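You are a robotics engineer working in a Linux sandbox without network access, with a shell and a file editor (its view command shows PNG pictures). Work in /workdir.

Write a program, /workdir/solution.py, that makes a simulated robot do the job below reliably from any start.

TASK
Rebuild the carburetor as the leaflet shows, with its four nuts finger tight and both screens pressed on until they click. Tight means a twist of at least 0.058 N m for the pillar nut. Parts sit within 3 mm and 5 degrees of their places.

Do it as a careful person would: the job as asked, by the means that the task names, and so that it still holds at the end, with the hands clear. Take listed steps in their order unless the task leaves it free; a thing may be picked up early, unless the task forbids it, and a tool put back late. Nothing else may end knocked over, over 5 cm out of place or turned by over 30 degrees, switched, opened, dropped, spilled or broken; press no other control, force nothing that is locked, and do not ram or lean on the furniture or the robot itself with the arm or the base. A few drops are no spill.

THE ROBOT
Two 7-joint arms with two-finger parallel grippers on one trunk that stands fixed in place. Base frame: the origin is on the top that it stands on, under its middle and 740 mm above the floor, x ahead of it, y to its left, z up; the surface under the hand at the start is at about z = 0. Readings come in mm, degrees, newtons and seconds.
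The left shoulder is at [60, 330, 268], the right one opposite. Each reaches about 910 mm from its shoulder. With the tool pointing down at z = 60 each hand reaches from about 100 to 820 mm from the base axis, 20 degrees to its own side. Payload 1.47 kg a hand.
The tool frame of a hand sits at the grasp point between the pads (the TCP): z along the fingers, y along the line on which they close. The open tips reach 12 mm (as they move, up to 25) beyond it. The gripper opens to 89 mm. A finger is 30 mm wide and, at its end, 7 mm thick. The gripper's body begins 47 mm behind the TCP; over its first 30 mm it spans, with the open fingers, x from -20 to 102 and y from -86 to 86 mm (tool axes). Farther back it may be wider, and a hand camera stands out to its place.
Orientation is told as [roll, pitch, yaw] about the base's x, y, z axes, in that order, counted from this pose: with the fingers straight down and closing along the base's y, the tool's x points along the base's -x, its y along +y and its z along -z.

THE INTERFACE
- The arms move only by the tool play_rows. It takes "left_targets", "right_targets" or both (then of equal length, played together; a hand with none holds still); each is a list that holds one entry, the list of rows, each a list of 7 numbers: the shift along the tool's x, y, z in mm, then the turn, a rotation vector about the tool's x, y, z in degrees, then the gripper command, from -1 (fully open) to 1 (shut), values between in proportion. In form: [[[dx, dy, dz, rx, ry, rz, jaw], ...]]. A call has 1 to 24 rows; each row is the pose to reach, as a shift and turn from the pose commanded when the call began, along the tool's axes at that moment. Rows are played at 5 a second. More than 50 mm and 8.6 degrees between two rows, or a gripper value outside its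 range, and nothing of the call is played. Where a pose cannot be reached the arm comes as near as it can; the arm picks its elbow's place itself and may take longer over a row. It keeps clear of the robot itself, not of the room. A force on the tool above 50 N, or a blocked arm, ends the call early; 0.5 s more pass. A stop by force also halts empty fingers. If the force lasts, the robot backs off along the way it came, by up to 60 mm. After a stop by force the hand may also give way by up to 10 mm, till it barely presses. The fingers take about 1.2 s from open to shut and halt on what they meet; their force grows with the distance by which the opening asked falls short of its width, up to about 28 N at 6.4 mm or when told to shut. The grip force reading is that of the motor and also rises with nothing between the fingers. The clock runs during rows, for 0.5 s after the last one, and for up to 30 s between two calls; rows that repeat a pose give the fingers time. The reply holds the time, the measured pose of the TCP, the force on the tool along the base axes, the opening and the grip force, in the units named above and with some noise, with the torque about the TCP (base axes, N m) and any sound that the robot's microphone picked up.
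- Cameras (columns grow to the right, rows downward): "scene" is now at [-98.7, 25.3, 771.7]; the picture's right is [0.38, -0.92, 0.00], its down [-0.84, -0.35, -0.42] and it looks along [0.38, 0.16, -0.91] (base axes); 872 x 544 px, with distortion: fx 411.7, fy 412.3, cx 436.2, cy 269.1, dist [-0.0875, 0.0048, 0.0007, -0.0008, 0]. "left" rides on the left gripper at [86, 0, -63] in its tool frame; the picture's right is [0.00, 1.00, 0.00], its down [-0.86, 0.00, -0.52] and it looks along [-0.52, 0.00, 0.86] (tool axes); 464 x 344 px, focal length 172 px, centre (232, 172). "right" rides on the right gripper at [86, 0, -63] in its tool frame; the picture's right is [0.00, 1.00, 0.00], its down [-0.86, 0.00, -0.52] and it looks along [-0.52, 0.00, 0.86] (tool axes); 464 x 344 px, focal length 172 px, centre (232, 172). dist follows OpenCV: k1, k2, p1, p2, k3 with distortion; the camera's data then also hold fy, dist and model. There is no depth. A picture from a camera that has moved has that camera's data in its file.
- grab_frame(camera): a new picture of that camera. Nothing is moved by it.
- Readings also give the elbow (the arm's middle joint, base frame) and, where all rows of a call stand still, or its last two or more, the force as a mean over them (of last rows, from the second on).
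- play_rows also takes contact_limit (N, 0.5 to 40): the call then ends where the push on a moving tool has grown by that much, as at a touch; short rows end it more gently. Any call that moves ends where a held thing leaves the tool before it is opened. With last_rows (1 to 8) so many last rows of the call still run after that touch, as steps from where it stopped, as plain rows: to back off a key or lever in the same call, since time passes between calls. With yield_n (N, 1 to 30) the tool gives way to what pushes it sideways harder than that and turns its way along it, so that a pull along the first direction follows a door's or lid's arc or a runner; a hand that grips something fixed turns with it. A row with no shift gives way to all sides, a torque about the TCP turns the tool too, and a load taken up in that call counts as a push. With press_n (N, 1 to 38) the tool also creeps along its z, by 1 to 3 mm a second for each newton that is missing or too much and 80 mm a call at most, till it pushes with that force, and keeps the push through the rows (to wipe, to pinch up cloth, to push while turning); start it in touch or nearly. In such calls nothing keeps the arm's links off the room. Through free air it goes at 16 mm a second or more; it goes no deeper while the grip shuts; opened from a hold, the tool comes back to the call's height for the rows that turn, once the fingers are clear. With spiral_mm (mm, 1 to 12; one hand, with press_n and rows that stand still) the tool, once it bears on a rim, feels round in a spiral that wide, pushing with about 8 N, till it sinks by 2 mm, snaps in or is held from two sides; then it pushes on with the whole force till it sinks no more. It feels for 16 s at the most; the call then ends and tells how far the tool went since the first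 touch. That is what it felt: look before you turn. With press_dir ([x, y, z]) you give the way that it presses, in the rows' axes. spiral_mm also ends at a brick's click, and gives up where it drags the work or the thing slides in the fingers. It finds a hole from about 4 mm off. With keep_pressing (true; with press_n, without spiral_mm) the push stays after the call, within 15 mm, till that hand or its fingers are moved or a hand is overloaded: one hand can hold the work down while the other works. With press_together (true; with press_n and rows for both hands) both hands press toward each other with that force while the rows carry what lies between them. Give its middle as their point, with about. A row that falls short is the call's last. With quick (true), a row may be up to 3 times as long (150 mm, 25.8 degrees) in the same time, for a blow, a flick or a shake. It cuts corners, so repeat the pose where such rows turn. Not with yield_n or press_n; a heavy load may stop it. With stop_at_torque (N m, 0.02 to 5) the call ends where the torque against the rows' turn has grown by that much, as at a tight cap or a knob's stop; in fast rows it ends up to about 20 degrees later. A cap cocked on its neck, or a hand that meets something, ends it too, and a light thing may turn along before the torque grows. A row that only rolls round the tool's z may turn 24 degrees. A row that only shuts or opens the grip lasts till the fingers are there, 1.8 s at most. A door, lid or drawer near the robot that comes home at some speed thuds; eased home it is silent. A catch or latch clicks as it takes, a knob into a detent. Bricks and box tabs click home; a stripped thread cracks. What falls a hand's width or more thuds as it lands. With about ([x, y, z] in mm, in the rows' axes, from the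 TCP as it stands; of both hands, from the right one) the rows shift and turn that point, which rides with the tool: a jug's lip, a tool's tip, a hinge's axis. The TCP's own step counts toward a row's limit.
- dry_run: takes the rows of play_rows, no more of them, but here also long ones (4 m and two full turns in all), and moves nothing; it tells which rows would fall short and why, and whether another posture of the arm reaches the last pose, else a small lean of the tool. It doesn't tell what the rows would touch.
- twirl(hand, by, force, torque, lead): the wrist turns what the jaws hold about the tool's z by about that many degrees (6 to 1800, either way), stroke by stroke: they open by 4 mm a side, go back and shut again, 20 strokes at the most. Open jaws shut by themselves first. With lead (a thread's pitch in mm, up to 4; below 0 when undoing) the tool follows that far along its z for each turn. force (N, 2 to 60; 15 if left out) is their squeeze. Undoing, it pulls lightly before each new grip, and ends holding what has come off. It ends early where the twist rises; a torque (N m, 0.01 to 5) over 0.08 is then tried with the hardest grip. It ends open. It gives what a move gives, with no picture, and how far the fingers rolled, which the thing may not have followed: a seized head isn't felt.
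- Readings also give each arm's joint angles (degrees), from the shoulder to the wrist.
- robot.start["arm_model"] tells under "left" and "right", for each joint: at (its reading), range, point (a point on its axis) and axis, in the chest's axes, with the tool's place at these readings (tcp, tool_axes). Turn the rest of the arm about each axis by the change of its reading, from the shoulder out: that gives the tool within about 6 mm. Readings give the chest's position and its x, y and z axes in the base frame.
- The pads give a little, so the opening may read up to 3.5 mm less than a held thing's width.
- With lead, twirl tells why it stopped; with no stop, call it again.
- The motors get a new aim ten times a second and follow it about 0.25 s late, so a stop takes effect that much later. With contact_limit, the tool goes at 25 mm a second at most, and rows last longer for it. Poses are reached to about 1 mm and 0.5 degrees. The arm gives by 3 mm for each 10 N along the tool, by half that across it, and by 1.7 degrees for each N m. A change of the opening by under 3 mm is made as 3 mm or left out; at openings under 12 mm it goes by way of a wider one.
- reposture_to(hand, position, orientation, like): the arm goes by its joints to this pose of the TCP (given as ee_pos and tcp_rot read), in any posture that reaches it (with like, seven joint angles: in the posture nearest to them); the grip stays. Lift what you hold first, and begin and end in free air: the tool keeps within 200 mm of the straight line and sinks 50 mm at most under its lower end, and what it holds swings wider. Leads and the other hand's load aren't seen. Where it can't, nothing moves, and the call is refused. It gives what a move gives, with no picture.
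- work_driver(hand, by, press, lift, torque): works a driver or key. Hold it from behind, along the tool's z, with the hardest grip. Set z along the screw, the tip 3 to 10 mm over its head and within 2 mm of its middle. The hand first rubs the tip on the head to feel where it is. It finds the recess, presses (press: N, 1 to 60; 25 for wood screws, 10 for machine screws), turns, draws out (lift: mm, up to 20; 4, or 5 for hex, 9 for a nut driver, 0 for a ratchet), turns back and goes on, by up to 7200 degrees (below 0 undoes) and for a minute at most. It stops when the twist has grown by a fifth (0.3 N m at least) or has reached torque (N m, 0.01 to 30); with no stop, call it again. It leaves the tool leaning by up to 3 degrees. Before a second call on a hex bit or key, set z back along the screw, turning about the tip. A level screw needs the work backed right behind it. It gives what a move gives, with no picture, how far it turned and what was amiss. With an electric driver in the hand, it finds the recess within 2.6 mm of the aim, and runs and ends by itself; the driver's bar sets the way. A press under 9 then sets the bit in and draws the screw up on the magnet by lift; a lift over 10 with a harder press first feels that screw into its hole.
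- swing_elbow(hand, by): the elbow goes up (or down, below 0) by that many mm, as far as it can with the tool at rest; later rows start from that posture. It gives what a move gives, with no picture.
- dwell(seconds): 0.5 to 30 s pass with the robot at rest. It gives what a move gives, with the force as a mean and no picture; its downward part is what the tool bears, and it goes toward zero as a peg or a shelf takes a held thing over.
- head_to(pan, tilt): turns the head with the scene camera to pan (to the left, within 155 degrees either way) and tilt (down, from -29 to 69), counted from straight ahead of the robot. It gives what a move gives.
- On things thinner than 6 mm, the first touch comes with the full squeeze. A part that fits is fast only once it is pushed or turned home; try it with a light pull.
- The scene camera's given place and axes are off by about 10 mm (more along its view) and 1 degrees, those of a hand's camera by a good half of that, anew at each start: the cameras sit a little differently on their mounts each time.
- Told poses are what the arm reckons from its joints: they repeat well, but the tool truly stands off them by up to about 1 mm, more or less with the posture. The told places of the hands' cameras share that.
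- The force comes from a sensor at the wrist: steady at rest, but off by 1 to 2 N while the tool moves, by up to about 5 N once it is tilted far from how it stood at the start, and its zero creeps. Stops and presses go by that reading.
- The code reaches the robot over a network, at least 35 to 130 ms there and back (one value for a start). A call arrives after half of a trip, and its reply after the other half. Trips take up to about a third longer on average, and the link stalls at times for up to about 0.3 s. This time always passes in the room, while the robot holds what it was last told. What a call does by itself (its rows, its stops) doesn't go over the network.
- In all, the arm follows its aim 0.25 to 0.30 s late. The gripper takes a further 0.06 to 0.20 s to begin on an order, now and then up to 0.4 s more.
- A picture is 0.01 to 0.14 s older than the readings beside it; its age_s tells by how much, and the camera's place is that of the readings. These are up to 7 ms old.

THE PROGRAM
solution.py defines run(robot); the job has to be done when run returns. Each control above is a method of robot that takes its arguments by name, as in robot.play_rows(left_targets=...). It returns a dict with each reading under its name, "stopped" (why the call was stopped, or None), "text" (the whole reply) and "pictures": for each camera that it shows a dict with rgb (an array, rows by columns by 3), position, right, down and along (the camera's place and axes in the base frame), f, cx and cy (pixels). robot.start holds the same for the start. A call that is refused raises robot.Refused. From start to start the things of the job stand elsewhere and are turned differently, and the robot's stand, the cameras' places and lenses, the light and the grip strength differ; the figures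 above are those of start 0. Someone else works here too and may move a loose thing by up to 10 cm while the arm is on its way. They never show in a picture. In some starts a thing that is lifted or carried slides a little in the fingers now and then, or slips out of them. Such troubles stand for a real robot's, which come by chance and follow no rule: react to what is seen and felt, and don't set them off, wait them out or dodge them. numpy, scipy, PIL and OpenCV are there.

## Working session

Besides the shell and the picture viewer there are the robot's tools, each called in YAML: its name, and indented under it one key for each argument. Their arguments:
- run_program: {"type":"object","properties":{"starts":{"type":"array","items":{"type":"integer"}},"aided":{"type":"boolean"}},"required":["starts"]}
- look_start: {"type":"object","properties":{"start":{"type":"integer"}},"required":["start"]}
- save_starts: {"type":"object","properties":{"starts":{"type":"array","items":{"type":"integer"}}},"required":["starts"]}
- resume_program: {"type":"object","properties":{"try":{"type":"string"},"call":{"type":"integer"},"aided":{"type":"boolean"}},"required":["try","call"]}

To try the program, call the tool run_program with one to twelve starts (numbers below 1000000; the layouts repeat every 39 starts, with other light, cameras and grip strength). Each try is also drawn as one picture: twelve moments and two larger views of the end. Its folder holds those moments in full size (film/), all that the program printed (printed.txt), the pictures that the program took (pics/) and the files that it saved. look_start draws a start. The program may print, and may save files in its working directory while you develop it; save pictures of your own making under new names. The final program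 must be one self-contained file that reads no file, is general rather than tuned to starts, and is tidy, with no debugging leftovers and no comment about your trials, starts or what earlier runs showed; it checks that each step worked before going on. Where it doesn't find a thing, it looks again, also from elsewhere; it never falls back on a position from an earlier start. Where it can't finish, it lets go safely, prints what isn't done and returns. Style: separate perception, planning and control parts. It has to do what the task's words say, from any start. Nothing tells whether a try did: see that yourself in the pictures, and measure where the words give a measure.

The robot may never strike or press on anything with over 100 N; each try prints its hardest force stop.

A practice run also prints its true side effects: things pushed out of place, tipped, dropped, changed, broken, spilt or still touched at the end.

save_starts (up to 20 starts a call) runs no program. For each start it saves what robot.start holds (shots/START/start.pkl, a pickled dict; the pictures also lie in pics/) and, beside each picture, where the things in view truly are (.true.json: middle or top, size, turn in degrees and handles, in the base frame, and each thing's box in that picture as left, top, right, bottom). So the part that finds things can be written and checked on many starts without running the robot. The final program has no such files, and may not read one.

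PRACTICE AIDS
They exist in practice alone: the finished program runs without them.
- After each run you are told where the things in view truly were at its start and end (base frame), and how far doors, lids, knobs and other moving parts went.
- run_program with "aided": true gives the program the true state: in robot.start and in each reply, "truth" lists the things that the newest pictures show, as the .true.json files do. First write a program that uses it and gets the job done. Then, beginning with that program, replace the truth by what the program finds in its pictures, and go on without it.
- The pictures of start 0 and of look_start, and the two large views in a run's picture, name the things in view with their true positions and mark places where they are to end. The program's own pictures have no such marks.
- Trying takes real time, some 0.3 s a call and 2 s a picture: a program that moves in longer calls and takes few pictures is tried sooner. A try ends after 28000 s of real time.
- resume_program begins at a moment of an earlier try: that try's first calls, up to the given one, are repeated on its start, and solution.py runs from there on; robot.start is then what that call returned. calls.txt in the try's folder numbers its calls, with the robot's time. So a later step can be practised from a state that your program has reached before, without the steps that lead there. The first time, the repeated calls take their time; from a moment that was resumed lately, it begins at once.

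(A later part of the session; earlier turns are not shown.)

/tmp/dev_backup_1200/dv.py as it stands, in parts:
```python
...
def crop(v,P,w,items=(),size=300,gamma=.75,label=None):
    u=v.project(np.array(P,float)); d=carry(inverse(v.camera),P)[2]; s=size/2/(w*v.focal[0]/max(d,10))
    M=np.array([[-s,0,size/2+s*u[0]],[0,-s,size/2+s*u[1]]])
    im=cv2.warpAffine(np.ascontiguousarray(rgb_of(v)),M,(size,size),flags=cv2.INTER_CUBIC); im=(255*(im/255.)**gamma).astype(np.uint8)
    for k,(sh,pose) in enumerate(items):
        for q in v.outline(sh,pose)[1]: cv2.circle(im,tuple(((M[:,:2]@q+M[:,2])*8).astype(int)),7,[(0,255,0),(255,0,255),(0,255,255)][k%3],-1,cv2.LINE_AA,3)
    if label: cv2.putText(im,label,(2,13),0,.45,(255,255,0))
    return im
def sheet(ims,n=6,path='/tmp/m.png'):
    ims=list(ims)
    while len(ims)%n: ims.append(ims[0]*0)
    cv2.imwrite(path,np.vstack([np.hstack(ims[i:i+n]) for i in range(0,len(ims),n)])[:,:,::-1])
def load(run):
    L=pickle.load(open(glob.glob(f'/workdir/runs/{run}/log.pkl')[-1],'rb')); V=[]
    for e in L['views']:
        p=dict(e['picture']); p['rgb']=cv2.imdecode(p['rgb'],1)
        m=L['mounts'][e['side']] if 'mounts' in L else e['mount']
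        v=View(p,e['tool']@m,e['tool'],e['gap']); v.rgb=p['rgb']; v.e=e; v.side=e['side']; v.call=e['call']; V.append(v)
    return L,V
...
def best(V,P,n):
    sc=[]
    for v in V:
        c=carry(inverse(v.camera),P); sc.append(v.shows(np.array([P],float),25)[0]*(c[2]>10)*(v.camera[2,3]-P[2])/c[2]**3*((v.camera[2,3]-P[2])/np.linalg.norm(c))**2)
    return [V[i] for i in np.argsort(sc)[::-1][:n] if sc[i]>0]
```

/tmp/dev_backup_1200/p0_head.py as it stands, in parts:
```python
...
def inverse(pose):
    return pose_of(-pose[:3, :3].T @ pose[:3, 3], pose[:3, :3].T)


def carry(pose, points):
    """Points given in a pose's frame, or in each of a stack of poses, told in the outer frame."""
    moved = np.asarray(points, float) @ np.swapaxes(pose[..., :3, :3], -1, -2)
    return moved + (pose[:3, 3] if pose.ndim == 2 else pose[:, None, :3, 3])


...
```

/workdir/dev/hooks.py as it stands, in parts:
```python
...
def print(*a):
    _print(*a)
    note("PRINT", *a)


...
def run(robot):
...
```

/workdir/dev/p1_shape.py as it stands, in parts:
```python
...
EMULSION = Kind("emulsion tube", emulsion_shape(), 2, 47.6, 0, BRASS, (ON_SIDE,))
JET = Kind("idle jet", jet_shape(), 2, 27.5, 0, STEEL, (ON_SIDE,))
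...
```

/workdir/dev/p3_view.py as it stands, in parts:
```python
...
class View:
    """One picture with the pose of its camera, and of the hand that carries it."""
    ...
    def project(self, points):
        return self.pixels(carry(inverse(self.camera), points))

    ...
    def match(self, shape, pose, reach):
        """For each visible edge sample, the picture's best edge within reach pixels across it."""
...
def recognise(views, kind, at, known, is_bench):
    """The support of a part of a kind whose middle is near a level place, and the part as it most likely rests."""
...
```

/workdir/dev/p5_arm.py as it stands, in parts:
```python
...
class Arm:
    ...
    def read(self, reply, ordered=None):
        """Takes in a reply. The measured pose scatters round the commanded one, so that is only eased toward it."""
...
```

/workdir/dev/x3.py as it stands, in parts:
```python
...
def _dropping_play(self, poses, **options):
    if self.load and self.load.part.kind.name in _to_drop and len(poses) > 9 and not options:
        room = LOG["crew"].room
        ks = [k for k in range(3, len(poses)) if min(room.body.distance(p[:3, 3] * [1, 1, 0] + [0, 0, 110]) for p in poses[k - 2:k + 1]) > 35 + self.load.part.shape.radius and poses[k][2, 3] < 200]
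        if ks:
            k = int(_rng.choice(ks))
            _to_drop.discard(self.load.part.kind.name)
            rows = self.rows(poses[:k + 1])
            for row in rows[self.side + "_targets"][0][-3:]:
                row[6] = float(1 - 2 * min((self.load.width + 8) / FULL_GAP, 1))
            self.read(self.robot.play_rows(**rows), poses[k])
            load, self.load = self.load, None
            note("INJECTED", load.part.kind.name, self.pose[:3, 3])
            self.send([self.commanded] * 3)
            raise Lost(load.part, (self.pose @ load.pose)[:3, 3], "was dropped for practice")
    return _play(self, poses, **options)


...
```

View /workdir/runs/035_start5/film.png

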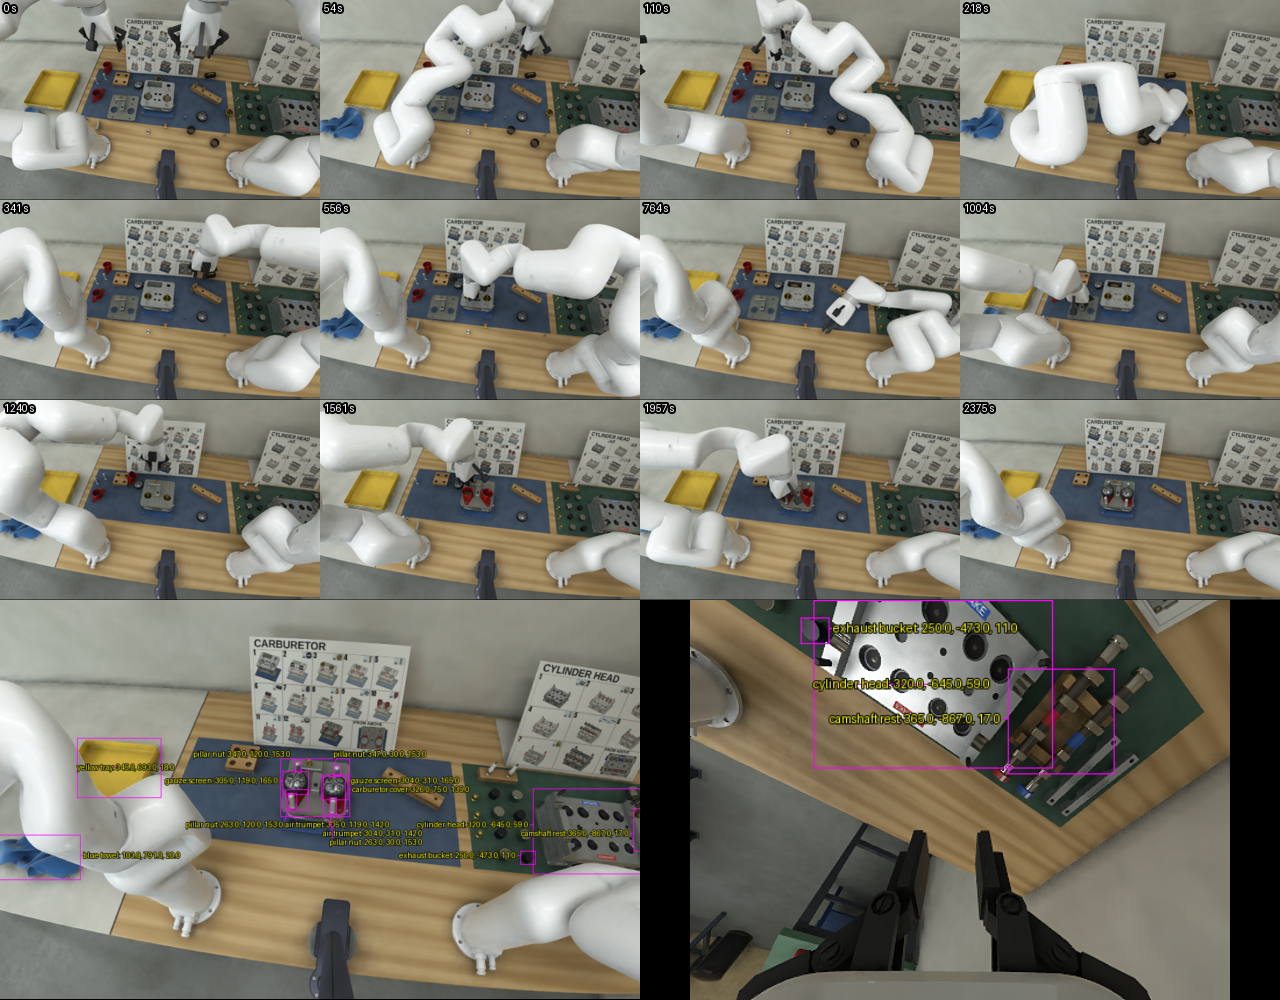

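```bash
cd /workdir/runs; awk '/INJECTED trump/{f=1} f' 035_start5/notes.txt | grep -v "dry run" | sed 's/np.float64//g;s/array//g' | cut -c1-170 | head -42; for s in 2 7 12 6 19 5 16 11; do awk -v s=$s '/INJECTED/{printf "%s %s ", s, $0; f=1} f&&/FOUND|nowhere/{print "  => " $0; f=0}' 035_start$s/notes.txt | sed 's/\[[0-9]* [0-9]*s\]//g;s/INJECTED//' | cut -c1-150; done
```

```text
[565 1046s] INJECTED trumpet [449.1 220.3 131.9]
[566 1048s] PRINT Setback: the trumpet was dropped for practice.
[566 1048s] SETBACK [449.3 220.5 132. ] 0.0
[575 1060s]   suspects trumpet [((0.46), ([476., 246.])), ((0.28), ([525., 304.])), ((0.25), ([418., 119.])), ((0.22), ([435., 245.])), ((0.21), ([403., 297.]))]
[579 1071s]   recognise trumpet [475.51 245.81] 2 [((0.37), 0), ((0.23), 90), ((0.14), 90), ((0.12), 0), ((0.12), 0)]
[583 1077s]   recognise trumpet [524.92 304.29] 2 [((0.16), 90), ((0.1), 90), ((0.12), 0), ((0.12), 0)]
[589 1095s]   recognise trumpet [417.6  118.76] 2 [((0.1), 0), ((0.16), 90), ((0.05), 90), ((0.1), 0), ((0.1), 0)]
[614 1137s]   suspects trumpet [((0.51), ([474., 245.])), ((0.24), ([468., 459.])), ((0.21), ([323., -30.])), ((0.21), ([232.,  84.])), ((0.2), ([631., 492.]))]
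[618 1153s]   recognise trumpet [467.98 458.58] 2 [((0.1), 0), ((0.11), 90), ((0.08), 90), ((0.17), 0), ((0.17), 0)]
[625 1177s]   recognise trumpet [323.41 -29.64] 2 [((0.01), 0), ((0.09), 90), ((-0.02), 90), ((0.15), 0), ((0.15), 0)]
[634 1204s]   recognise trumpet [232.04  83.98] 3 [((0.11), 0), ((0.16), 90), ((0.15), 90), ((0.2), 0), ((0.2), 0)]
[680 1280s]   suspects trumpet [((0.48), ([475., 246.])), ((0.29), ([368., 586.])), ((0.28), ([343., 587.])), ((0.26), ([309., 551.])), ((0.26), ([ 489., -315.]))]
[685 1301s]   recognise trumpet [367.54 586.25] 2 [((0.16), 0), ((0.25), 90), ((0.05), 90), ((0.17), 0), ((0.17), 0)]
[689 1307s]   recognise trumpet [342.75 586.68] 2 [((0.13), 0), ((0.22), 90), ((0.04), 90), ((0.16), 0), ((0.16), 0)]
[693 1314s]   recognise trumpet [309.31 550.89] 2 [((0.09), 0), ((0.19), 90), ((0.08), 90), ((0.16), 0), ((0.16), 0)]
[693 1314s] FOUND trumpet [474.15 245.6   18.1 ] 0 0.37
[694 1314s] PLAN trumpet [341. 416.] left 0.33 0.0 lean 0 0 lead [ 0.  0. 28.] gap 61.5 to [305. 120. 124.] [-30. -31. -13. 171. -11.  40.  12.]
[697 1321s]  seen [ 0.29 -0.27  0.69] 0.12 0.86
[700 1327s]  closing again 49.7
[701 1328s]  gripped 49.7 27.8 [0.3 0.5 0.5] [-0.16  0.11  0.24]
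[705 1336s]   in hand 0.74 -1.5 0.75
[705 1336s]  held [ 0.36  0.08 -0.11] 49.7
[705 1336s]  site [ 0.32 -0.16 -0.17] 0.65
[708 1341s]  lowered False [0. 0.] [ 0.21 -0.22 12.48] [ 0.1  0.5 -0.3]
[709 1343s]  lowered True [0. 0.] [-0.09 -0.32  6.78] [-0.1  0.7  0.9]
[712 1346s]   seated [-0.06  1.1   0.7 ] 0.37 0.73
[713 1346s] PLAN trumpet [474. 246.] left 0.57 0.4 lean 0 0 lead [ 0.  0. 28.] gap 61.5 to [305.  30. 124.] [ -2. -36.  38. 145.  23.  66. 126.]
[715 1351s]  seen [-4.03  1.62  0.  ] 7.8 0.34
[715 1351s] PRINT Setback: the trumpet isn't where it was.
[715 1351s] SETBACK [474.1 246.2  73.8] 61.6
[727 1381s]   suspects trumpet [((0.44), ([477., 247.])), ((0.25), ([525., 327.])), ((0.23), ([435., 244.]))]
[733 1402s]   recognise trumpet [477.08 246.61] 2 [((0.5), 0), ((0.27), 90), ((0.07), 90), ((0.17), 0), ((0.17), 0)]
[733 1402s] FOUND trumpet [472.46 244.02  17.76] 0 0.47
[734 1402s] PLAN trumpet [472. 244.] left 0.68 0.49 lean 0 0 lead [ 0.  0. 28.] gap 61.5 to [305.  30. 124.] [  6.  -2.  16. 145.   1.  36.  66.]
[738 1414s]  seen [ 2.9  -1.32  0.  ] -4.11 0.42
[741 1419s]  closing again 49.7
[742 1421s]  gripped 49.7 27.1 [ 0.2 -0.1  0.8] [-0.67  0.7   1.23]
[747 1430s]   in hand 0.42 -1.0 0.43
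[747 1430s]  held [-0.09 -0.45  0.1 ] 49.7
[747 1430s]  site [-0.85  0.24  0.26] 0.78
[750 1435s]  lowered False [0. 0.] [-0.02 -0.23 12.65] [ 0.3  0.7 -0.3]
[751 1437s]  lowered True [0. 0.] [ 0.08 -0.33  6.95] [0.6 0.3 0.8]
2   idle jet [ 304.8 -137.   116.7]   =>  FOUND idle jet [ 319.93 -114.66    3.83] 90 0.46
2   pump spring [ 404.2 -131.   102.1]   =>  FOUND pump spring [ 431.76 -166.27    6.07] 90 0.47
2   cover [ 316.  -230.1   80.7]   =>  FOUND cover [ 326.99 -207.35   16.82] 0 0.97
2   trumpet [490.9 278.5 103. ]   =>  PRINT Setback: one trumpet is nowhere to be seen.
7   emulsion tube [ 367.6 -140.3  157. ]   =>  FOUND emulsion tube [ 406.55 -192.25   28.22] 0 1.0
7   idle jet [399.7 -97.5 127.9]   =>  FOUND idle jet [ 425.11 -107.32    3.58] 90 0.41
12   emulsion tube [436.5 135.8 162.6]   =>  FOUND emulsion tube [488.25  -5.38  28.4 ] 0 1.0
12   idle jet [381.4 109.2 172.2]   =>  FOUND idle jet [407.17  95.86   3.94] 90 0.49
12   pump spring [260.5  55.2  92.4]   =>  FOUND pump spring [215.41  32.98   6.53] 90 0.35
12   pump plunger [345.1  42.6 109.6]   =>  FOUND pump plunger [340.97  13.33   6.91] 84 0.64
12   trumpet [448.3 457.9 104. ]   =>  FOUND trumpet [462.9  527.87  17.81] 0 0.36
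6   idle jet [241.6 117.7 110.2]   =>  FOUND idle jet [219.91  75.03  13.99] 0 0.6
6   pump spring [313.3  57.2  94.5]   =>  FOUND pump spring [265.61 -68.32   7.34] 90 0.39
6   pump plunger [309.7 156.9 164.1]   =>  FOUND pump plunger [288.03 100.8    7.16] 84 0.69
6   cover [129.7 474.9 176.8]   =>  FOUND cover [123.03 475.88  16.6 ] 0 0.9
6   trumpet [290.5 452.2 119.1]   =>  FOUND trumpet [289.29 498.51  17.35] 0 0.85
6   pillar nut [311.3 470.1 117. ]   =>  FOUND pillar nut [291.22 532.95  24.96] 0 0.75
6   screen [349.1 124.6 130.3]   =>  FOUND screen [324.16  35.84   9.97] 0 0.59
19   emulsion tube [421.9 -37.1 174.7]   =>  FOUND emulsion tube [ 461.71 -110.4    28.31] 0 1.0
19   idle jet [467.5  -1.6 116.9]   =>  FOUND idle jet [493.78   3.66   3.43] 90 0.39
5   emulsion tube [398.2 -57.9 132.7]   =>  FOUND emulsion tube [ 427.65 -155.75   28.23] 0 1.0
5   pump spring [193.5 102.  138.6]   =>  FOUND pump spring [159.18 115.57   6.89] 90 0.5
5   trumpet [449.1 220.3 131.9]   =>  FOUND trumpet [474.15 245.6   18.1 ] 0 0.37
16   choke tube [ 53.   92.9 175.4]   =>  FOUND choke tube [54.36 92.04 12.28] 0 0.87
16   booster venturi [334.  151.3  98. ]   =>  FOUND booster venturi [311.63  88.83  12.28] 0 0.9
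16   emulsion tube [443.6 238.6 147. ]   =>  PRINT Setback: one emulsion tube is nowhere to be seen.
11   choke tube [470.2 357.8  96.9]   =>  FOUND choke tube [517.1  322.06  13.07] 0 0.73
11   booster venturi [422.7 294.6 142.5]   =>  FOUND booster venturi [426.07 284.39  12.26] 0 0.92
11   emulsion tube [441.4 320.6 137.4]   =>  FOUND emulsion tube [469.84 253.36  28.16] 0 1.0
```

```bash
cd /workdir/dev; cat > /tmp/a.py <<'EOF'
exec(open('dv.py').read())
import re
def note(*a): pass
def views(run,lo,hi):
    L=pickle.load(open(f'/workdir/runs/{run}/log.pkl','rb')); V=[]
    for e in L['views']:
        if lo<=e['call']<=hi:
            p=dict(e['picture']); p['rgb']=cv2.imdecode(p['rgb'],1)
            v=View(p,e['tool']@L['mounts'][e['side']],e['tool'],e['gap']); v.rgb=p['rgb']; v.e=e; v.side=e['side']; v.call=e['call']; v.white=L['whites'][e['side']]; V.append(v)
    return V
def at_call(run,P,n=2,lo=0,hi=9999,w=55):
    return [crop(v,P,w,size=260,label=f"{run[4:]} {v.call}") for v in best(views(run,lo,hi),np.array(P,float),n)]
ims=[]
ims+=at_call('035_start5',(474,245,18),2,566,600)
ims+=at_call('035_start2',(545,356,25),2,700,1100)
ims+=at_call('035_start12',(461,525,29),2,900,1500)
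ims+=at_call('035_start6',(324,36,10),2,900,1100)
ims+=at_call('035_start16',(474,197,46),2,200,500)
ims+=at_call('035_start11',(298,433,132),2,400,900)
sheet(ims,6)
EOF
grep -n INJECTED /workdir/runs/035_start{2,12,6,16,11}/notes.txt | cut -c14-90 | grep -E "trump|screen|emul"; python3 - < /tmp/a.py
```

```text
/035_start2/notes.txt:234:[777 1602s] INJECTED trumpet [490.9 278.5 103. ]
/035_start12/notes.txt:52:[168 323s] INJECTED emulsion tube [436.5 135.8 162.
/035_start12/notes.txt:274:[1001 2003s] INJECTED trumpet [448.3 457.9 104. ]
/035_start6/notes.txt:197:[535 940s] INJECTED trumpet [290.5 452.2 119.1]
/035_start6/notes.txt:310:[735 1860s] INJECTED screen [349.1 124.6 130.3]
/035_start16/notes.txt:72:[207 443s] INJECTED emulsion tube [443.6 238.6 147.
/035_start11/notes.txt:84:[227 426s] INJECTED emulsion tube [441.4 320.6 137.
```

View /tmp/m.png

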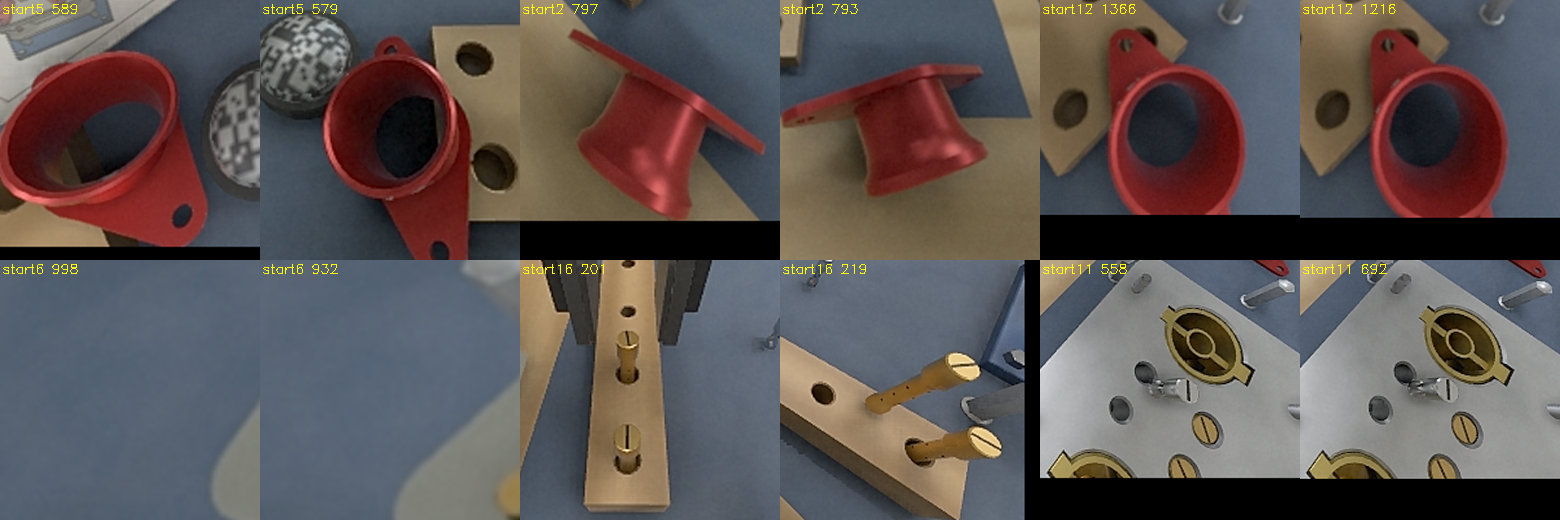

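```bash
cd /workdir/runs; f() { awk -v p="$2" '$0~p{f=1} f' 035_start$1/notes.txt | grep -v "dry run" | grep -vE "suspects|SETBACK|in hand| site" | sed 's/np.float64//g;s/array//g' | cut -c1-165 | head -$3; echo; }; f 6 "INJECTED screen" 24; f 11 "INJECTED emul" 60
```

```text
[735 1860s] INJECTED screen [349.1 124.6 130.3]
[736 1861s] PRINT Setback: the screen was dropped for practice.
[747 1880s]   recognise screen [323.99  38.62] 2 [((0.59), 0)]
[747 1880s] FOUND screen [324.16  35.84   9.97] 0 0.59
[748 1880s] PLAN screen [324.  36.] left 0.3 0.0 lean 0 0 lead [ 0.  0. 32.] gap 69.0 to [255. 320. 153.] [ 12.   3.  48. 141.  -3.  37. 107.]
[751 1887s]  seen [-0.39  2.42  0.53] 0.0 0.6
[754 1893s]  gripped 54.9 4.2 [0.1 0.6 0.4] [ 0.03 -0.17  0.  ]
[758 1900s]  held [-0.23  0.05 -0.04] 51.2
[761 1906s]  lowered False [0. 0.] [ 0.44  0.1  39.55] [ 0.3  0.5 -0.6]
[762 1909s]  lowered False [0. 0.] [ 0.07 -0.44 33.35] [-1.2 -0.4  1.5]
[766 1916s]  touched 0
[766 1916s] PRINT Setback: the screen isn't on its trumpet.
[770 1924s] INSPECT screen 0
[850 2050s]   recognise screen [397.55 790.12] 2 [((0.24), 0)]
[850 2050s] PRINT Setback: one screen is nowhere to be seen.
[852 2052s] PLAN screen [572. 594.] left 2.65 2.2 lean 0 0 lead [ 0.  0. 32.] gap 69.0 to [255. 320. 153.] [-23.  12. -34. 122.   9.  49. -17.]
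[855 2075s]  seen [0.8  0.59 0.53] 0.0 0.73
[858 2080s]  gripped 52.0 2.1 [-0.1  0.4  0.1] [-0.39  0.08  0.5 ]
[865 2104s]  held [-0.09  0.02  0.03] 52.0
[868 2108s]  lowered True [0. 0.] [-0.17  0.6  54.13] [ 0.1  0.2 -0.7]
[869 2110s]  lowered True [0. 0.] [-0.27  0.5  54.13] [-0.2  0.1 -0.2]
[871 2113s]  lowered True [1.2 0. ] [ 0.93  0.2  54.33] [ 0.   0.1 -0.5]
[872 2114s]  lowered True [1.2 0. ] [ 0.83  0.2  54.33] [-0.3  0.3 -0.3]
[874 2118s]  lowered True [-1.2  0. ] [-0.77 -0.51 54.43] [ 0.1  0.4 -0.5]

[227 426s] INJECTED emulsion tube [441.4 320.6 137.4]
[228 428s] PRINT Setback: the emulsion tube was dropped for practice.
[235 440s] FOUND emulsion tube [469.84 253.36  28.16] 0 1.0
[238 440s] PLAN emulsion tube [470. 253.] left 10.04 0.0 lean 0 0 lead [ 0.  0. 30.] gap 23.0 to [321. 436.  88.] [-10. -25.  10. 148.   5.  56. -94.]
[240 444s]  seen [-6.55 -6.73  0.  ] 0.0 0.26
[243 449s]  gripped 0.0 22.1 [-0.3  0.   0. ] [0.21 0.17 0.06]
[245 452s] PRINT Setback: the emulsion tube didn't come between the fingers.
[257 472s]   recognise emulsion tube [458.63 312.84] 2 [((0.69), 90), ((0.64), 90)]
[257 472s] FOUND emulsion tube [457.59 312.97   4.48] 90 0.69
[258 472s] PLAN emulsion tube [473. 209.] left 10.06 0.01 lean 0 0 lead [ 0.  0. 30.] gap 23.0 to [321. 436.  88.] [-31. -12.  46. 153.  14.  36.   2.]
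[260 477s]  seen [0.12 0.12 0.  ] 0.0 0.63
[263 482s]  gripped 10.5 26.6 [-0.2  0.1  0. ] [ 0.4  -0.55  0.08]
[267 489s]  held [-0.77 -0.07 -0.06] 10.5
[270 495s]  lowered False [0. 0.] [ 0.32  0.04 -3.87] [ 0.3 -0.4 -0.1]
[271 499s]  lowered False [0. 0.] [  0.42   0.04 -30.07] [-0.1  0.   0. ]
[273 502s]  sunk? 4.8
[276 504s] PLAN emulsion tube [459. 289.] left 11.08 5.28 lean 0 0 lead [ 0.  0. 22.] gap 17 to [371. 214.   4.] [-52. -41.  28. 155.  20.  64.  80.]
[279 513s]  seen [ 0.09 -1.1   0.  ] -0.23 0.76
[282 518s]  gripped 10.5 27.1 [ 0.1  0.2 -0.1] [-0.07 -0.06 -0.26]
[286 530s]  put down [ 0.7  -0.31 -0.06] [-0.2 -0.1  0.5]
[289 533s] PLAN emulsion tube [371. 213.] left 8.16 4.41 lean 27 63 lead [ 0.  0. 22.] gap 23 to [370. 215.   0.] [-37.  -6.  57. 151.   9.  33.  15.]
[291 536s]  seen [-0.77 -1.58  0.  ] 0.02 0.67
[294 541s]  gripped 10.1 26.8 [0.3 0.5 1.5] [ 0.1   0.5  -0.05]
[297 553s]  put down [ 0.11  0.01 -1.12] [ 0.9  0.7 -0.7]
[300 556s] PLAN emulsion tube [370. 215.] left 11.34 0.0 lean 0 0 lead [ 0.  0. 30.] gap 23.0 to [322. 415.  88.] [-67. -59. 112. 122.   6.  77. 120.]
[302 560s]  seen [-0.27 -0.54  0.  ] 0.0 0.81
[305 566s]  gripped 10.5 27.0 [0.  0.1 0.2] [-0.04  0.22  0.13]
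[308 571s]  held [-0.41  0.   -0.01] 10.5
[311 577s]  lowered False [0. 0.] [ 0.21 -0.34 -3.92] [-0.3  0.1 -0.1]
[312 581s]  lowered False [0. 0.] [  0.11  -0.14 -31.12] [ 0.   0.1 -0.1]
[314 583s]  sunk? 4.8
[323 590s] UNWIND left [-62.1  -7.6  -2.7 110.   -0.5  77.6  72.1] [-63.55  -7.55  -1.33 110.08  -0.31  77.53  72.  ]
[328 590s] PLAN idle jet [513. 352.] left 9.79 1.21 lean 0 0 lead [ 0.  0. 27.] gap 21.0 to [290. 436. 104.] [-62.  -8.  -3. 110.  -0.  78.  72.]
[330 595s]  seen [-3.03 -0.12  0.  ] 0.0 0.14
[330 595s] PRINT Setback: the idle jet isn't where it was.
[341 613s]   recognise idle jet [609.49 221.65] 2 [((0.07), 0), ((0.21), 90), ((0.14), 90)]
[349 625s]   recognise idle jet [389.99 402.07] 4 [((0.42), 90), ((0.29), 90)]
[349 625s] FOUND idle jet [390.07 401.54   4.48] 90 0.42
[350 625s] PLAN idle jet [448. 355.] left 12.04 3.57 lean 0 0 lead [ 0.  0. 27.] gap 21.0 to [290. 436. 104.] [ -11.   -3.   -8.  138.   -0.   45. -108.]
[353 632s]  seen [ 0.23 -0.17  0.  ] 0.0 0.64
[356 637s]  gripped 8.0 26.8 [-0.2  0.1  0.2] [-0.26 -0.08  0.43]
[360 645s]   after slip 0.0 8.0 21.5
[360 645s] PRINT Setback: the idle jet slipped out of the fingers.
[365 654s] INSPECT idle jet False
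[385 689s]   recognise idle jet [397.98 400.31] 4 [((0.05), 0)]
[389 695s]   recognise idle jet [233.02 578.79] 2 [((0.12), 0)]
[395 703s]   recognise idle jet [271.49 300.37] 3 [((0.04), 0)]
[429 755s]   recognise idle jet [118.76 209.08] 5 [((0.11), 0)]
[434 766s]   recognise idle jet [140.98 187.34] 2 [((0.1), 0)]
[439 779s]   recognise idle jet [564.9  653.79] 2 [((0.16), 0), ((0.24), 90)]
[486 856s]   recognise idle jet [143.67 166.79] 2 [((0.21), 0), ((0.3), 90), ((0.25), 90)]
[486 856s] FOUND idle jet [141.23 170.37   3.7 ] 90 0.3
[486 856s] PRINT Setback: the idle jet can't be reached.
[497 898s]   recognise idle jet [392.67 542.76] 2 []
[501 904s]   recognise idle jet [489.61 505.62] 2 [((0.27), 0), ((0.17), 90), ((0.13), 90)]
[509 918s]   recognise idle jet [390.22 401.62] 4 [((0.41), 90), ((0.37), 90)]
[534 958s]   recognise idle jet [555.79 646.84] 2 []
[538 965s]   recognise idle jet [496.78 126.76] 2 [((0.08), 0)]
[548 980s]   recognise idle jet [125.93 202.22] 5 [((0.07), 0)]
[595 1060s]   recognise idle jet [143.4  166.21] 2 [((0.26), 0)]
```

```bash
cd /workdir/runs; g() { awk -v p="$2" '$0~p{f=1} f' 035_start$1/notes.txt | grep -E "FOUND|PLAN|PRINT|seen|gripped|put down|short" | sed 's/np.float64//g;s/array//g' | cut -c1-150 | head -$3; echo; }; g 5 "INJECTED emul" 36; g 19 "INJECTED emul" 42
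```

```text
[167 327s] PRINT Setback: the emulsion tube was dropped for practice.
[176 347s] FOUND emulsion tube [ 427.65 -155.75   28.23] 0 1.0
[177 347s] PLAN emulsion tube [ 428. -156.] right 10.04 0.0 lean 0 0 lead [ 0.  0. 30.] gap 23.0 to [322.  86.  88.] [ 51. -10.  -7. 135.  -1.  55. 13
[179 352s]  seen [-6.14  3.36  0.  ] 0.0 0.23
[182 357s]  gripped 0.0 22.0 [-0.1  0.3  0.6] [ 0.08 -0.2   0.4 ]
[184 361s] PRINT Setback: the emulsion tube didn't come between the fingers.
[196 381s] FOUND emulsion tube [ 571.12 -205.31    5.15] 90 0.61
[197 381s] PLAN emulsion tube [ 453. -117.] right 10.04 0.02 lean 0 0 lead [ 0.  0. 30.] gap 23.0 to [322.  86.  88.] [ 75.  29. -70. 128.  38.  48. -
[199 387s]  seen [-0.3   0.18  0.  ] 0.0 0.6
[202 392s]  gripped 10.4 28.1 [0.3 0.2 0.6] [-0.06 -0.12  0.26]
[214 413s] PRINT Setback: the emulsion tube can't be reached.
[226 454s] FOUND emulsion tube [ 571.11 -206.33    5.04] 90 0.54
[226 454s] PRINT Setback: the emulsion tube can't be reached.
[238 496s] FOUND emulsion tube [ 416.56 -108.97   24.17] 0 0.83
[239 496s] PLAN emulsion tube [ 417. -109.] right 11.65 0.31 lean 0 0 lead [ 0.  0. 30.] gap 23.0 to [322.  65.  88.] [ 145.   23. -114.  153.   32.  
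[241 500s]  seen [0.95 0.51 0.  ] 0.0 0.72
[244 506s]  gripped 10.4 27.3 [0.1 0.6 0.7] [-0.11  0.16  0.46]
[257 527s] PLAN idle jet [262. -69.] right 8.92 0.2 lean 0 0 lead [ 0.  0. 27.] gap 21.0 to [291.  86. 104.] [122.   8. -67. 120.   9.  57. -40.]
[260 536s]  seen [0.08 0.5  0.76] 0.0 0.7
[263 541s]  gripped 7.9 28.4 [0.3 0.6 0.6] [-0.07 -0.18 -0.12]
[276 563s] PLAN idle jet [ 195. -267.] right 3.87 1.03 lean 28 28 lead [ 0.  0. 33.] gap 21 to [ 320. -235.    0.] [121.   8. -62. 120.   8.  57. -20.
[278 572s]  seen [-1.51 -0.16  0.64] 0.0 0.61
[281 578s]  gripped 7.9 27.6 [ 0.1 -0.2  1.3] [ 0.59 -0.37 -0.21]
[284 586s]  put down [ 0.14 -0.11 -0.1 ] [ 0.3 -0.2  1.6]
[287 590s] PLAN idle jet [ 320. -235.] right 9.67 0.0 lean 0 0 lead [ 0.  0. 27.] gap 21.0 to [291.  65. 104.] [109. -22. -94. 140. -14.  66.  29.]
[289 594s]  seen [1.91 0.28 0.  ] 0.0 0.5
[292 599s]  gripped 7.9 27.9 [0.5 0.4 0.6] [-0.06 -0.42 -0.02]
[304 618s] PLAN float [ 555. -206.] right 7.32 0.0 lean 0 0 lead [ 0.  0. 34.] gap 41.0 to [375.  98. 106.] [154. -16. -90. 123. -19.  58. -15.]
[306 622s]  seen [-0.17  0.25  0.  ] -0.14 0.95
[309 627s]  gripped 28.1 27.6 [0.  0.2 0.7] [ 0.33  0.48 -0.17]
[321 646s]   dry run: right hand would fall short: row 9, 10, 11, 12, 13 (row 9: joint 1 at its end (1 is at the shoulder); short by 43.0 mm and 12.0 
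[322 646s]   dry run: right hand would fall short: row 9, 10, 11 (row 9: joint 1 at its end (1 is at the shoulder); short by 43.0 mm and 12.0 degrees;
[326 658s]   dry run: right hand would fall short: row 8, 9, 10, 11, 12, 13, 14, 15, 16, 17, 18, 19, 20, 21, 22, 23, 24 (row 8: the arm would meet the
[327 658s]   dry run: right hand would fall short: row 8, 9, 10, 11 (row 8: the arm would meet the robot's body; short by 8.0 mm and 27.0 degrees; ano
[328 658s]   dry run: right hand would fall short: row 9, 10, 11, 12, 13, 14, 15, 16, 17, 18, 19, 20, 21, 22, 23, 24 (row 9: the arm would meet the ro
[329 658s]   dry run: right hand would fall short: row 9, 10, 11 (row 9: the arm would meet the robot's body; short by 12.0 mm and 31.0 degrees; anoth

[178 336s] PRINT Setback: the emulsion tube was dropped for practice.
[185 347s] FOUND emulsion tube [ 461.71 -110.4    28.31] 0 1.0
[186 347s] PLAN emulsion tube [ 462. -110.] right 11.35 0.0 lean 0 0 lead [ 0.  0. 30.] gap 23.0 to [323.  65.  88.] [ 69.  -4. -25. 129.  -2.  55. 13
[189 356s]  seen [2.77 5.42 0.  ] 0.0 0.09
[189 356s] PRINT Setback: the emulsion tube isn't where it was.
[195 374s] short [41.39 81.5  22.7 ] [-0.02  0.2  10.2 ] [175.5 -64.6 -90.8  77.  -64.8  94.9 -96.4]
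[195 374s] PRINT Setback: the left arm fell short of its aim.
[197 375s] short [ 41.29 141.6   22.7 ] [-0.02  0.2  10.2 ] [175.5 -64.6 -90.7  77.1 -64.8  94.9 -96.4]
[197 375s] PRINT Setback: the left arm fell short of its aim.
[198 375s] FOUND emulsion tube [454.19 -66.01  28.07] 0 1.0
[199 375s]   dry run: left hand would fall short: row 8, 9, 10, 11, 12, 13, 14, 15, 16, 17 (row 8: joint 7 at its end (1 is at the shoulder); short by
[200 375s]   dry run: left hand would fall short: row 8, 9, 10, 11 (row 8: joint 7 at its end (1 is at the shoulder); short by 4.0 mm and 61.0 degrees
[204 388s] PLAN emulsion tube [454. -66.] left 11.35 0.0 lean 0 0 lead [ 0.  0. 30.] gap 23.0 to [323.  65.  88.] [-50.  -8. -14. 110.  -2.  77. -99.]
[207 395s]  seen [-0.86 -1.42  0.  ] 0.0 0.12
[207 395s] PRINT Setback: the emulsion tube isn't where it was.
[221 429s] FOUND emulsion tube [401.11 -57.64   4.56] 90 0.67
[222 429s] PLAN emulsion tube [425. -59.] right 13.73 7.62 lean 40 40 lead [31. -1. 38.] gap 17 to [ 420. -111.    5.] [ 32.  -7.   5. 152.   1.  36. 
[225 443s]  seen [-0.01 -0.49  0.  ] 0.24 0.61
[228 450s]  gripped 10.1 27.5 [-0.2  0.2  0.3] [ 0.6  -0.25  0.29]
[231 458s]  put down [0.24 0.39 0.2 ] [-0.2 -0.1  0.7]
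[234 462s]   dry run: right hand would fall short: row 10, 11, 12, 13, 14 (row 10: joint 7 at its end (1 is at the shoulder); short by 7.0 mm and 76.0
[235 462s]   dry run: right hand would fall short: row 10, 11 (row 10: joint 7 at its end (1 is at the shoulder); short by 7.0 mm and 76.0 degrees; an
[236 462s] PLAN emulsion tube [ 420. -111.] right 8.64 6.35 lean 36 54 lead [ 0.  0. 22.] gap 23 to [ 396. -110.    0.] [  38.   26.  -15.  111.   22.
[238 468s]  seen [3.48 2.06 0.  ] 1.6 0.71
[241 474s]  gripped 10.1 27.7 [0.  0.  0.3] [-0.24 -0.24 -0.48]
[244 485s]  put down [-0.07 -0.2  -3.66] [-0.3  0.3  0.9]
[247 488s] PLAN emulsion tube [ 396. -110.] right 11.35 0.0 lean 0 0 lead [ 0.  0. 30.] gap 23.0 to [323.  65.  88.] [  28.   27.  -22.  115.   48.   
[249 494s]  seen [0.96 1.31 0.  ] 0.0 0.8
[252 499s]  gripped 10.5 28.3 [0.  0.4 0.9] [ 0.06  0.09 -0.17]
[264 519s] PLAN idle jet [521. -49.] right 8.65 0.02 lean 0 0 lead [ 0.  0. 27.] gap 21.0 to [292.  86. 104.] [ 48.   4.   9. 120.  -1.  57. -33.]
[266 526s]  seen [ 0.83 -0.42  0.63] 0.0 0.52
[269 532s]  gripped 8.0 27.8 [-0.2  0.   0.6] [-0.3   0.04  0.38]
[272 537s] PRINT Setback: the idle jet was dropped for practice.
[392 791s] FOUND idle jet [493.78   3.66   3.43] 90 0.39
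[393 791s] PLAN idle jet [428. 151.] right 14.02 5.66 lean 0 0 lead [ 0.  0. 27.] gap 21.0 to [292.  86. 104.] [ 85.  -9.  -8. 153.  -3.  35. -11.]
[396 801s]  seen [ 0.89 -0.34  0.12] 0.0 0.5
[399 806s]  gripped 8.0 27.8 [-0.5  0.2  0.1] [-0.25  0.38 -0.52]
[412 827s] PLAN idle jet [495. -10.] right 6.26 1.15 lean 0 0 lead [ 0.  0. 20.] gap 0 to [484. -75.   3.] [ 73.   4. -12. 120.   1.  56. -15.]
[436 908s] FOUND idle jet [485.54  -6.17   3.58] 90 0.46
[437 908s] PLAN idle jet [485. -20.] right 10.98 0.24 lean 0 0 lead [ 0.  0. 20.] gap 0 to [476.   6.   4.] [144. -61. -97. 115. -66.  72. -16.]
[457 971s] FOUND idle jet [482.47  12.3    3.98] 90 0.5
[458 971s] PLAN idle jet [474.   1.] right 12.76 6.5 lean 0 0 lead [ 0.  0. 21.] gap 15 to [ 282. -112.    4.] [147. -70. -93. 113. -72.  80. -13.]
```

```bash
cd /workdir/dev; cat > evrec.py <<'EOF'
exec(open('dv.py').read())
import re,functools
def note(*a): pass
@functools.lru_cache(None)
def LOGOF(run): return pickle.load(open(f'/workdir/runs/{run}/log.pkl','rb'))
def mkview(L,e):
    p=dict(e['picture']); p['rgb']=cv2.imdecode(p['rgb'],1)
    v=View(p,e['tool']@L['mounts'][e['side']],e['tool'],e['gap']); v.rgb=p['rgb']; v.e=e; v.side=e['side']; v.call=e['call']; v.white=L['whites'][e['side']]
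    return v
def views(run,lo,hi):
    L=LOGOF(run); return [mkview(L,e) for e in L['views'] if lo<=e['call']<=hi]
def recs(kind,runs):
    """all close looks for a kind: run, call, at, n views, best score"""
    out=[]
    for run in runs:
        for l in open(f'/workdir/runs/{run}/notes.txt'):
            m=re.match(r'\[(\d+) \d+s\]\s+recognise '+kind+r' \[\s*([-\d.]+)\s+([-\d.]+)\s*\] (\d+) (.*)',l)
            if m:
                sc=[float(x) for x in re.findall(r'float64\(([-\d.]+)\)',m[5])]
                out.append((run,int(m[1]),(float(m[2]),float(m[3])),int(m[4]),max(sc,default=0)))
    return out
def close_of(rec):
    run,call,at,n,_=rec; L=LOGOF(run)
    return [mkview(L,e) for e in [e for e in L['views'] if e['call']<=call][-n:]]
R35=[f'035_start{s}' for s in (2,7,12,6,19,5,16,11)]
EOF
cat > /tmp/a.py <<'EOF'
exec(open('evrec.py').read())
R=[r for r in recs('idle jet',R35) if r[4]>=0.3]
U=[]
for r in R:
    if all(r[0]!=u[0] or np.hypot(*np.subtract(r[2],u[2]))>8 for u in U): U.append(r)
print(len(R),len(U)); pickle.dump(U,open('/tmp/jets.pkl','wb'))
ims=[]
for k,r in enumerate(U[:32]):
    V=close_of(r); b=best(V,np.array([*r[2],4.]),1) or V
    ims.append(crop(b[0],(*r[2],4),24,size=195,label=f"{k} s{r[0][9:]} {r[4]}"))
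sheet(ims,8)
EOF
python3 - < /tmp/a.py
```

```text
54 31
```

View /tmp/m.png

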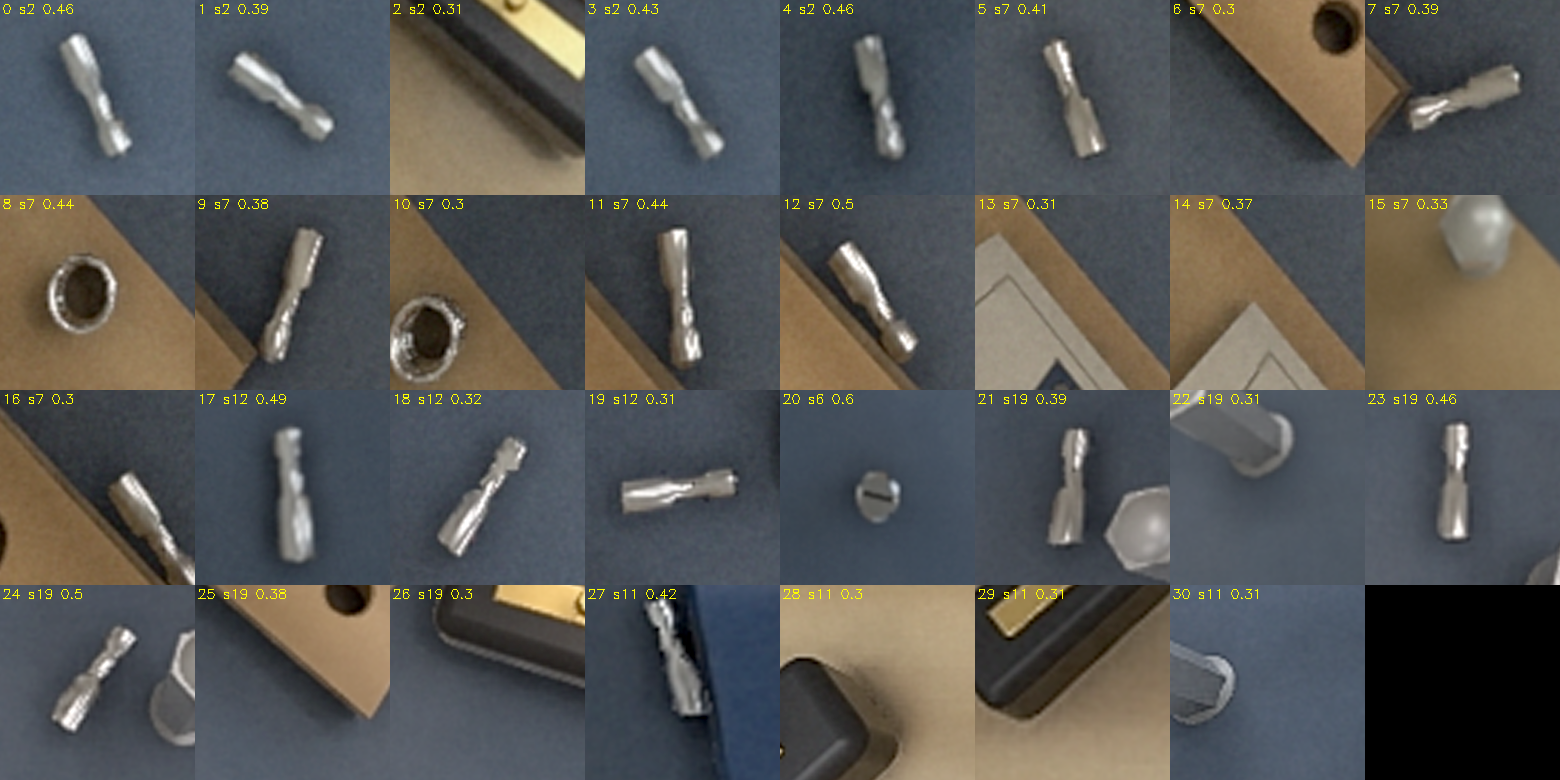

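```bash
cd /workdir/dev; cat > /tmp/a.py <<'EOF'
exec(open('evrec.py').read())
U=pickle.load(open('/tmp/jets.pkl','rb'))
TRUE=[0,1,3,4,5,7,9,11,12,17,18,19,21,23,24,27]
anyb=lambda p:True
def rectify(v,pose,L,W,s=12):
    eye=carry(inverse(pose),v.camera[:3,3]); a=np.arctan2(eye[1],eye[0])+np.pi/2
    z,r=np.meshgrid(np.arange(-4,L+4,1/s),np.arange(-W,W,1/s))
    P=np.stack([r*np.cos(a),r*np.sin(a),z],-1)
    return cv2.remap(v.rgb,v.project(carry(pose,P.reshape(-1,3))).reshape(*z.shape,2).astype(np.float32),None,cv2.INTER_CUBIC)
def grid(im,L,W,s=12):
    im=im.copy()
    for z in range(0,int(L)+1,5): im[:8,(z+4)*s]=(255,255,0); cv2.putText(im,str(z),((z+4)*s+2,18),0,.35,(255,255,0))
    for r in range(-int(W)+1,int(W)): im[int((r+W)*s),:8 if r%2==0 else 4]=(255,255,0)
    return im
rows=[]
for kind,R,L,W,s in ((JET,[U[k] for k in TRUE],28,7,12),(EMULSION,[r for r in recs('emulsion tube',R35) if r[4]>.5],48,8,12)):
    ims=[]
    for r in R:
        V=close_of(r); sc,p=recognise(V,kind,np.array(r[2]),[],anyb)
        if p is not None and not p.upright:
            ims+=[rectify(v,p.pose,L,W) for v in best(V,p.middle,2)]
    mean=np.mean(ims,0).astype(np.uint8)
    sheet([grid(i,L,W) for i in [mean]+ims[::max(1,len(ims)//5)][:5]],3 if kind is JET else 2,f'/tmp/{kind.name[:3]}.png')
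a,b=cv2.imread('/tmp/idl.png'),cv2.imread('/tmp/emu.png'); w=max(a.shape[1],b.shape[1])
cv2.imwrite('/tmp/m.png',np.vstack([np.pad(x,((0,0),(0,w-x.shape[1]),(0,0))) for x in (a,b)]))
EOF
python3 - < /tmp/a.py
```

```text
(no output)
```

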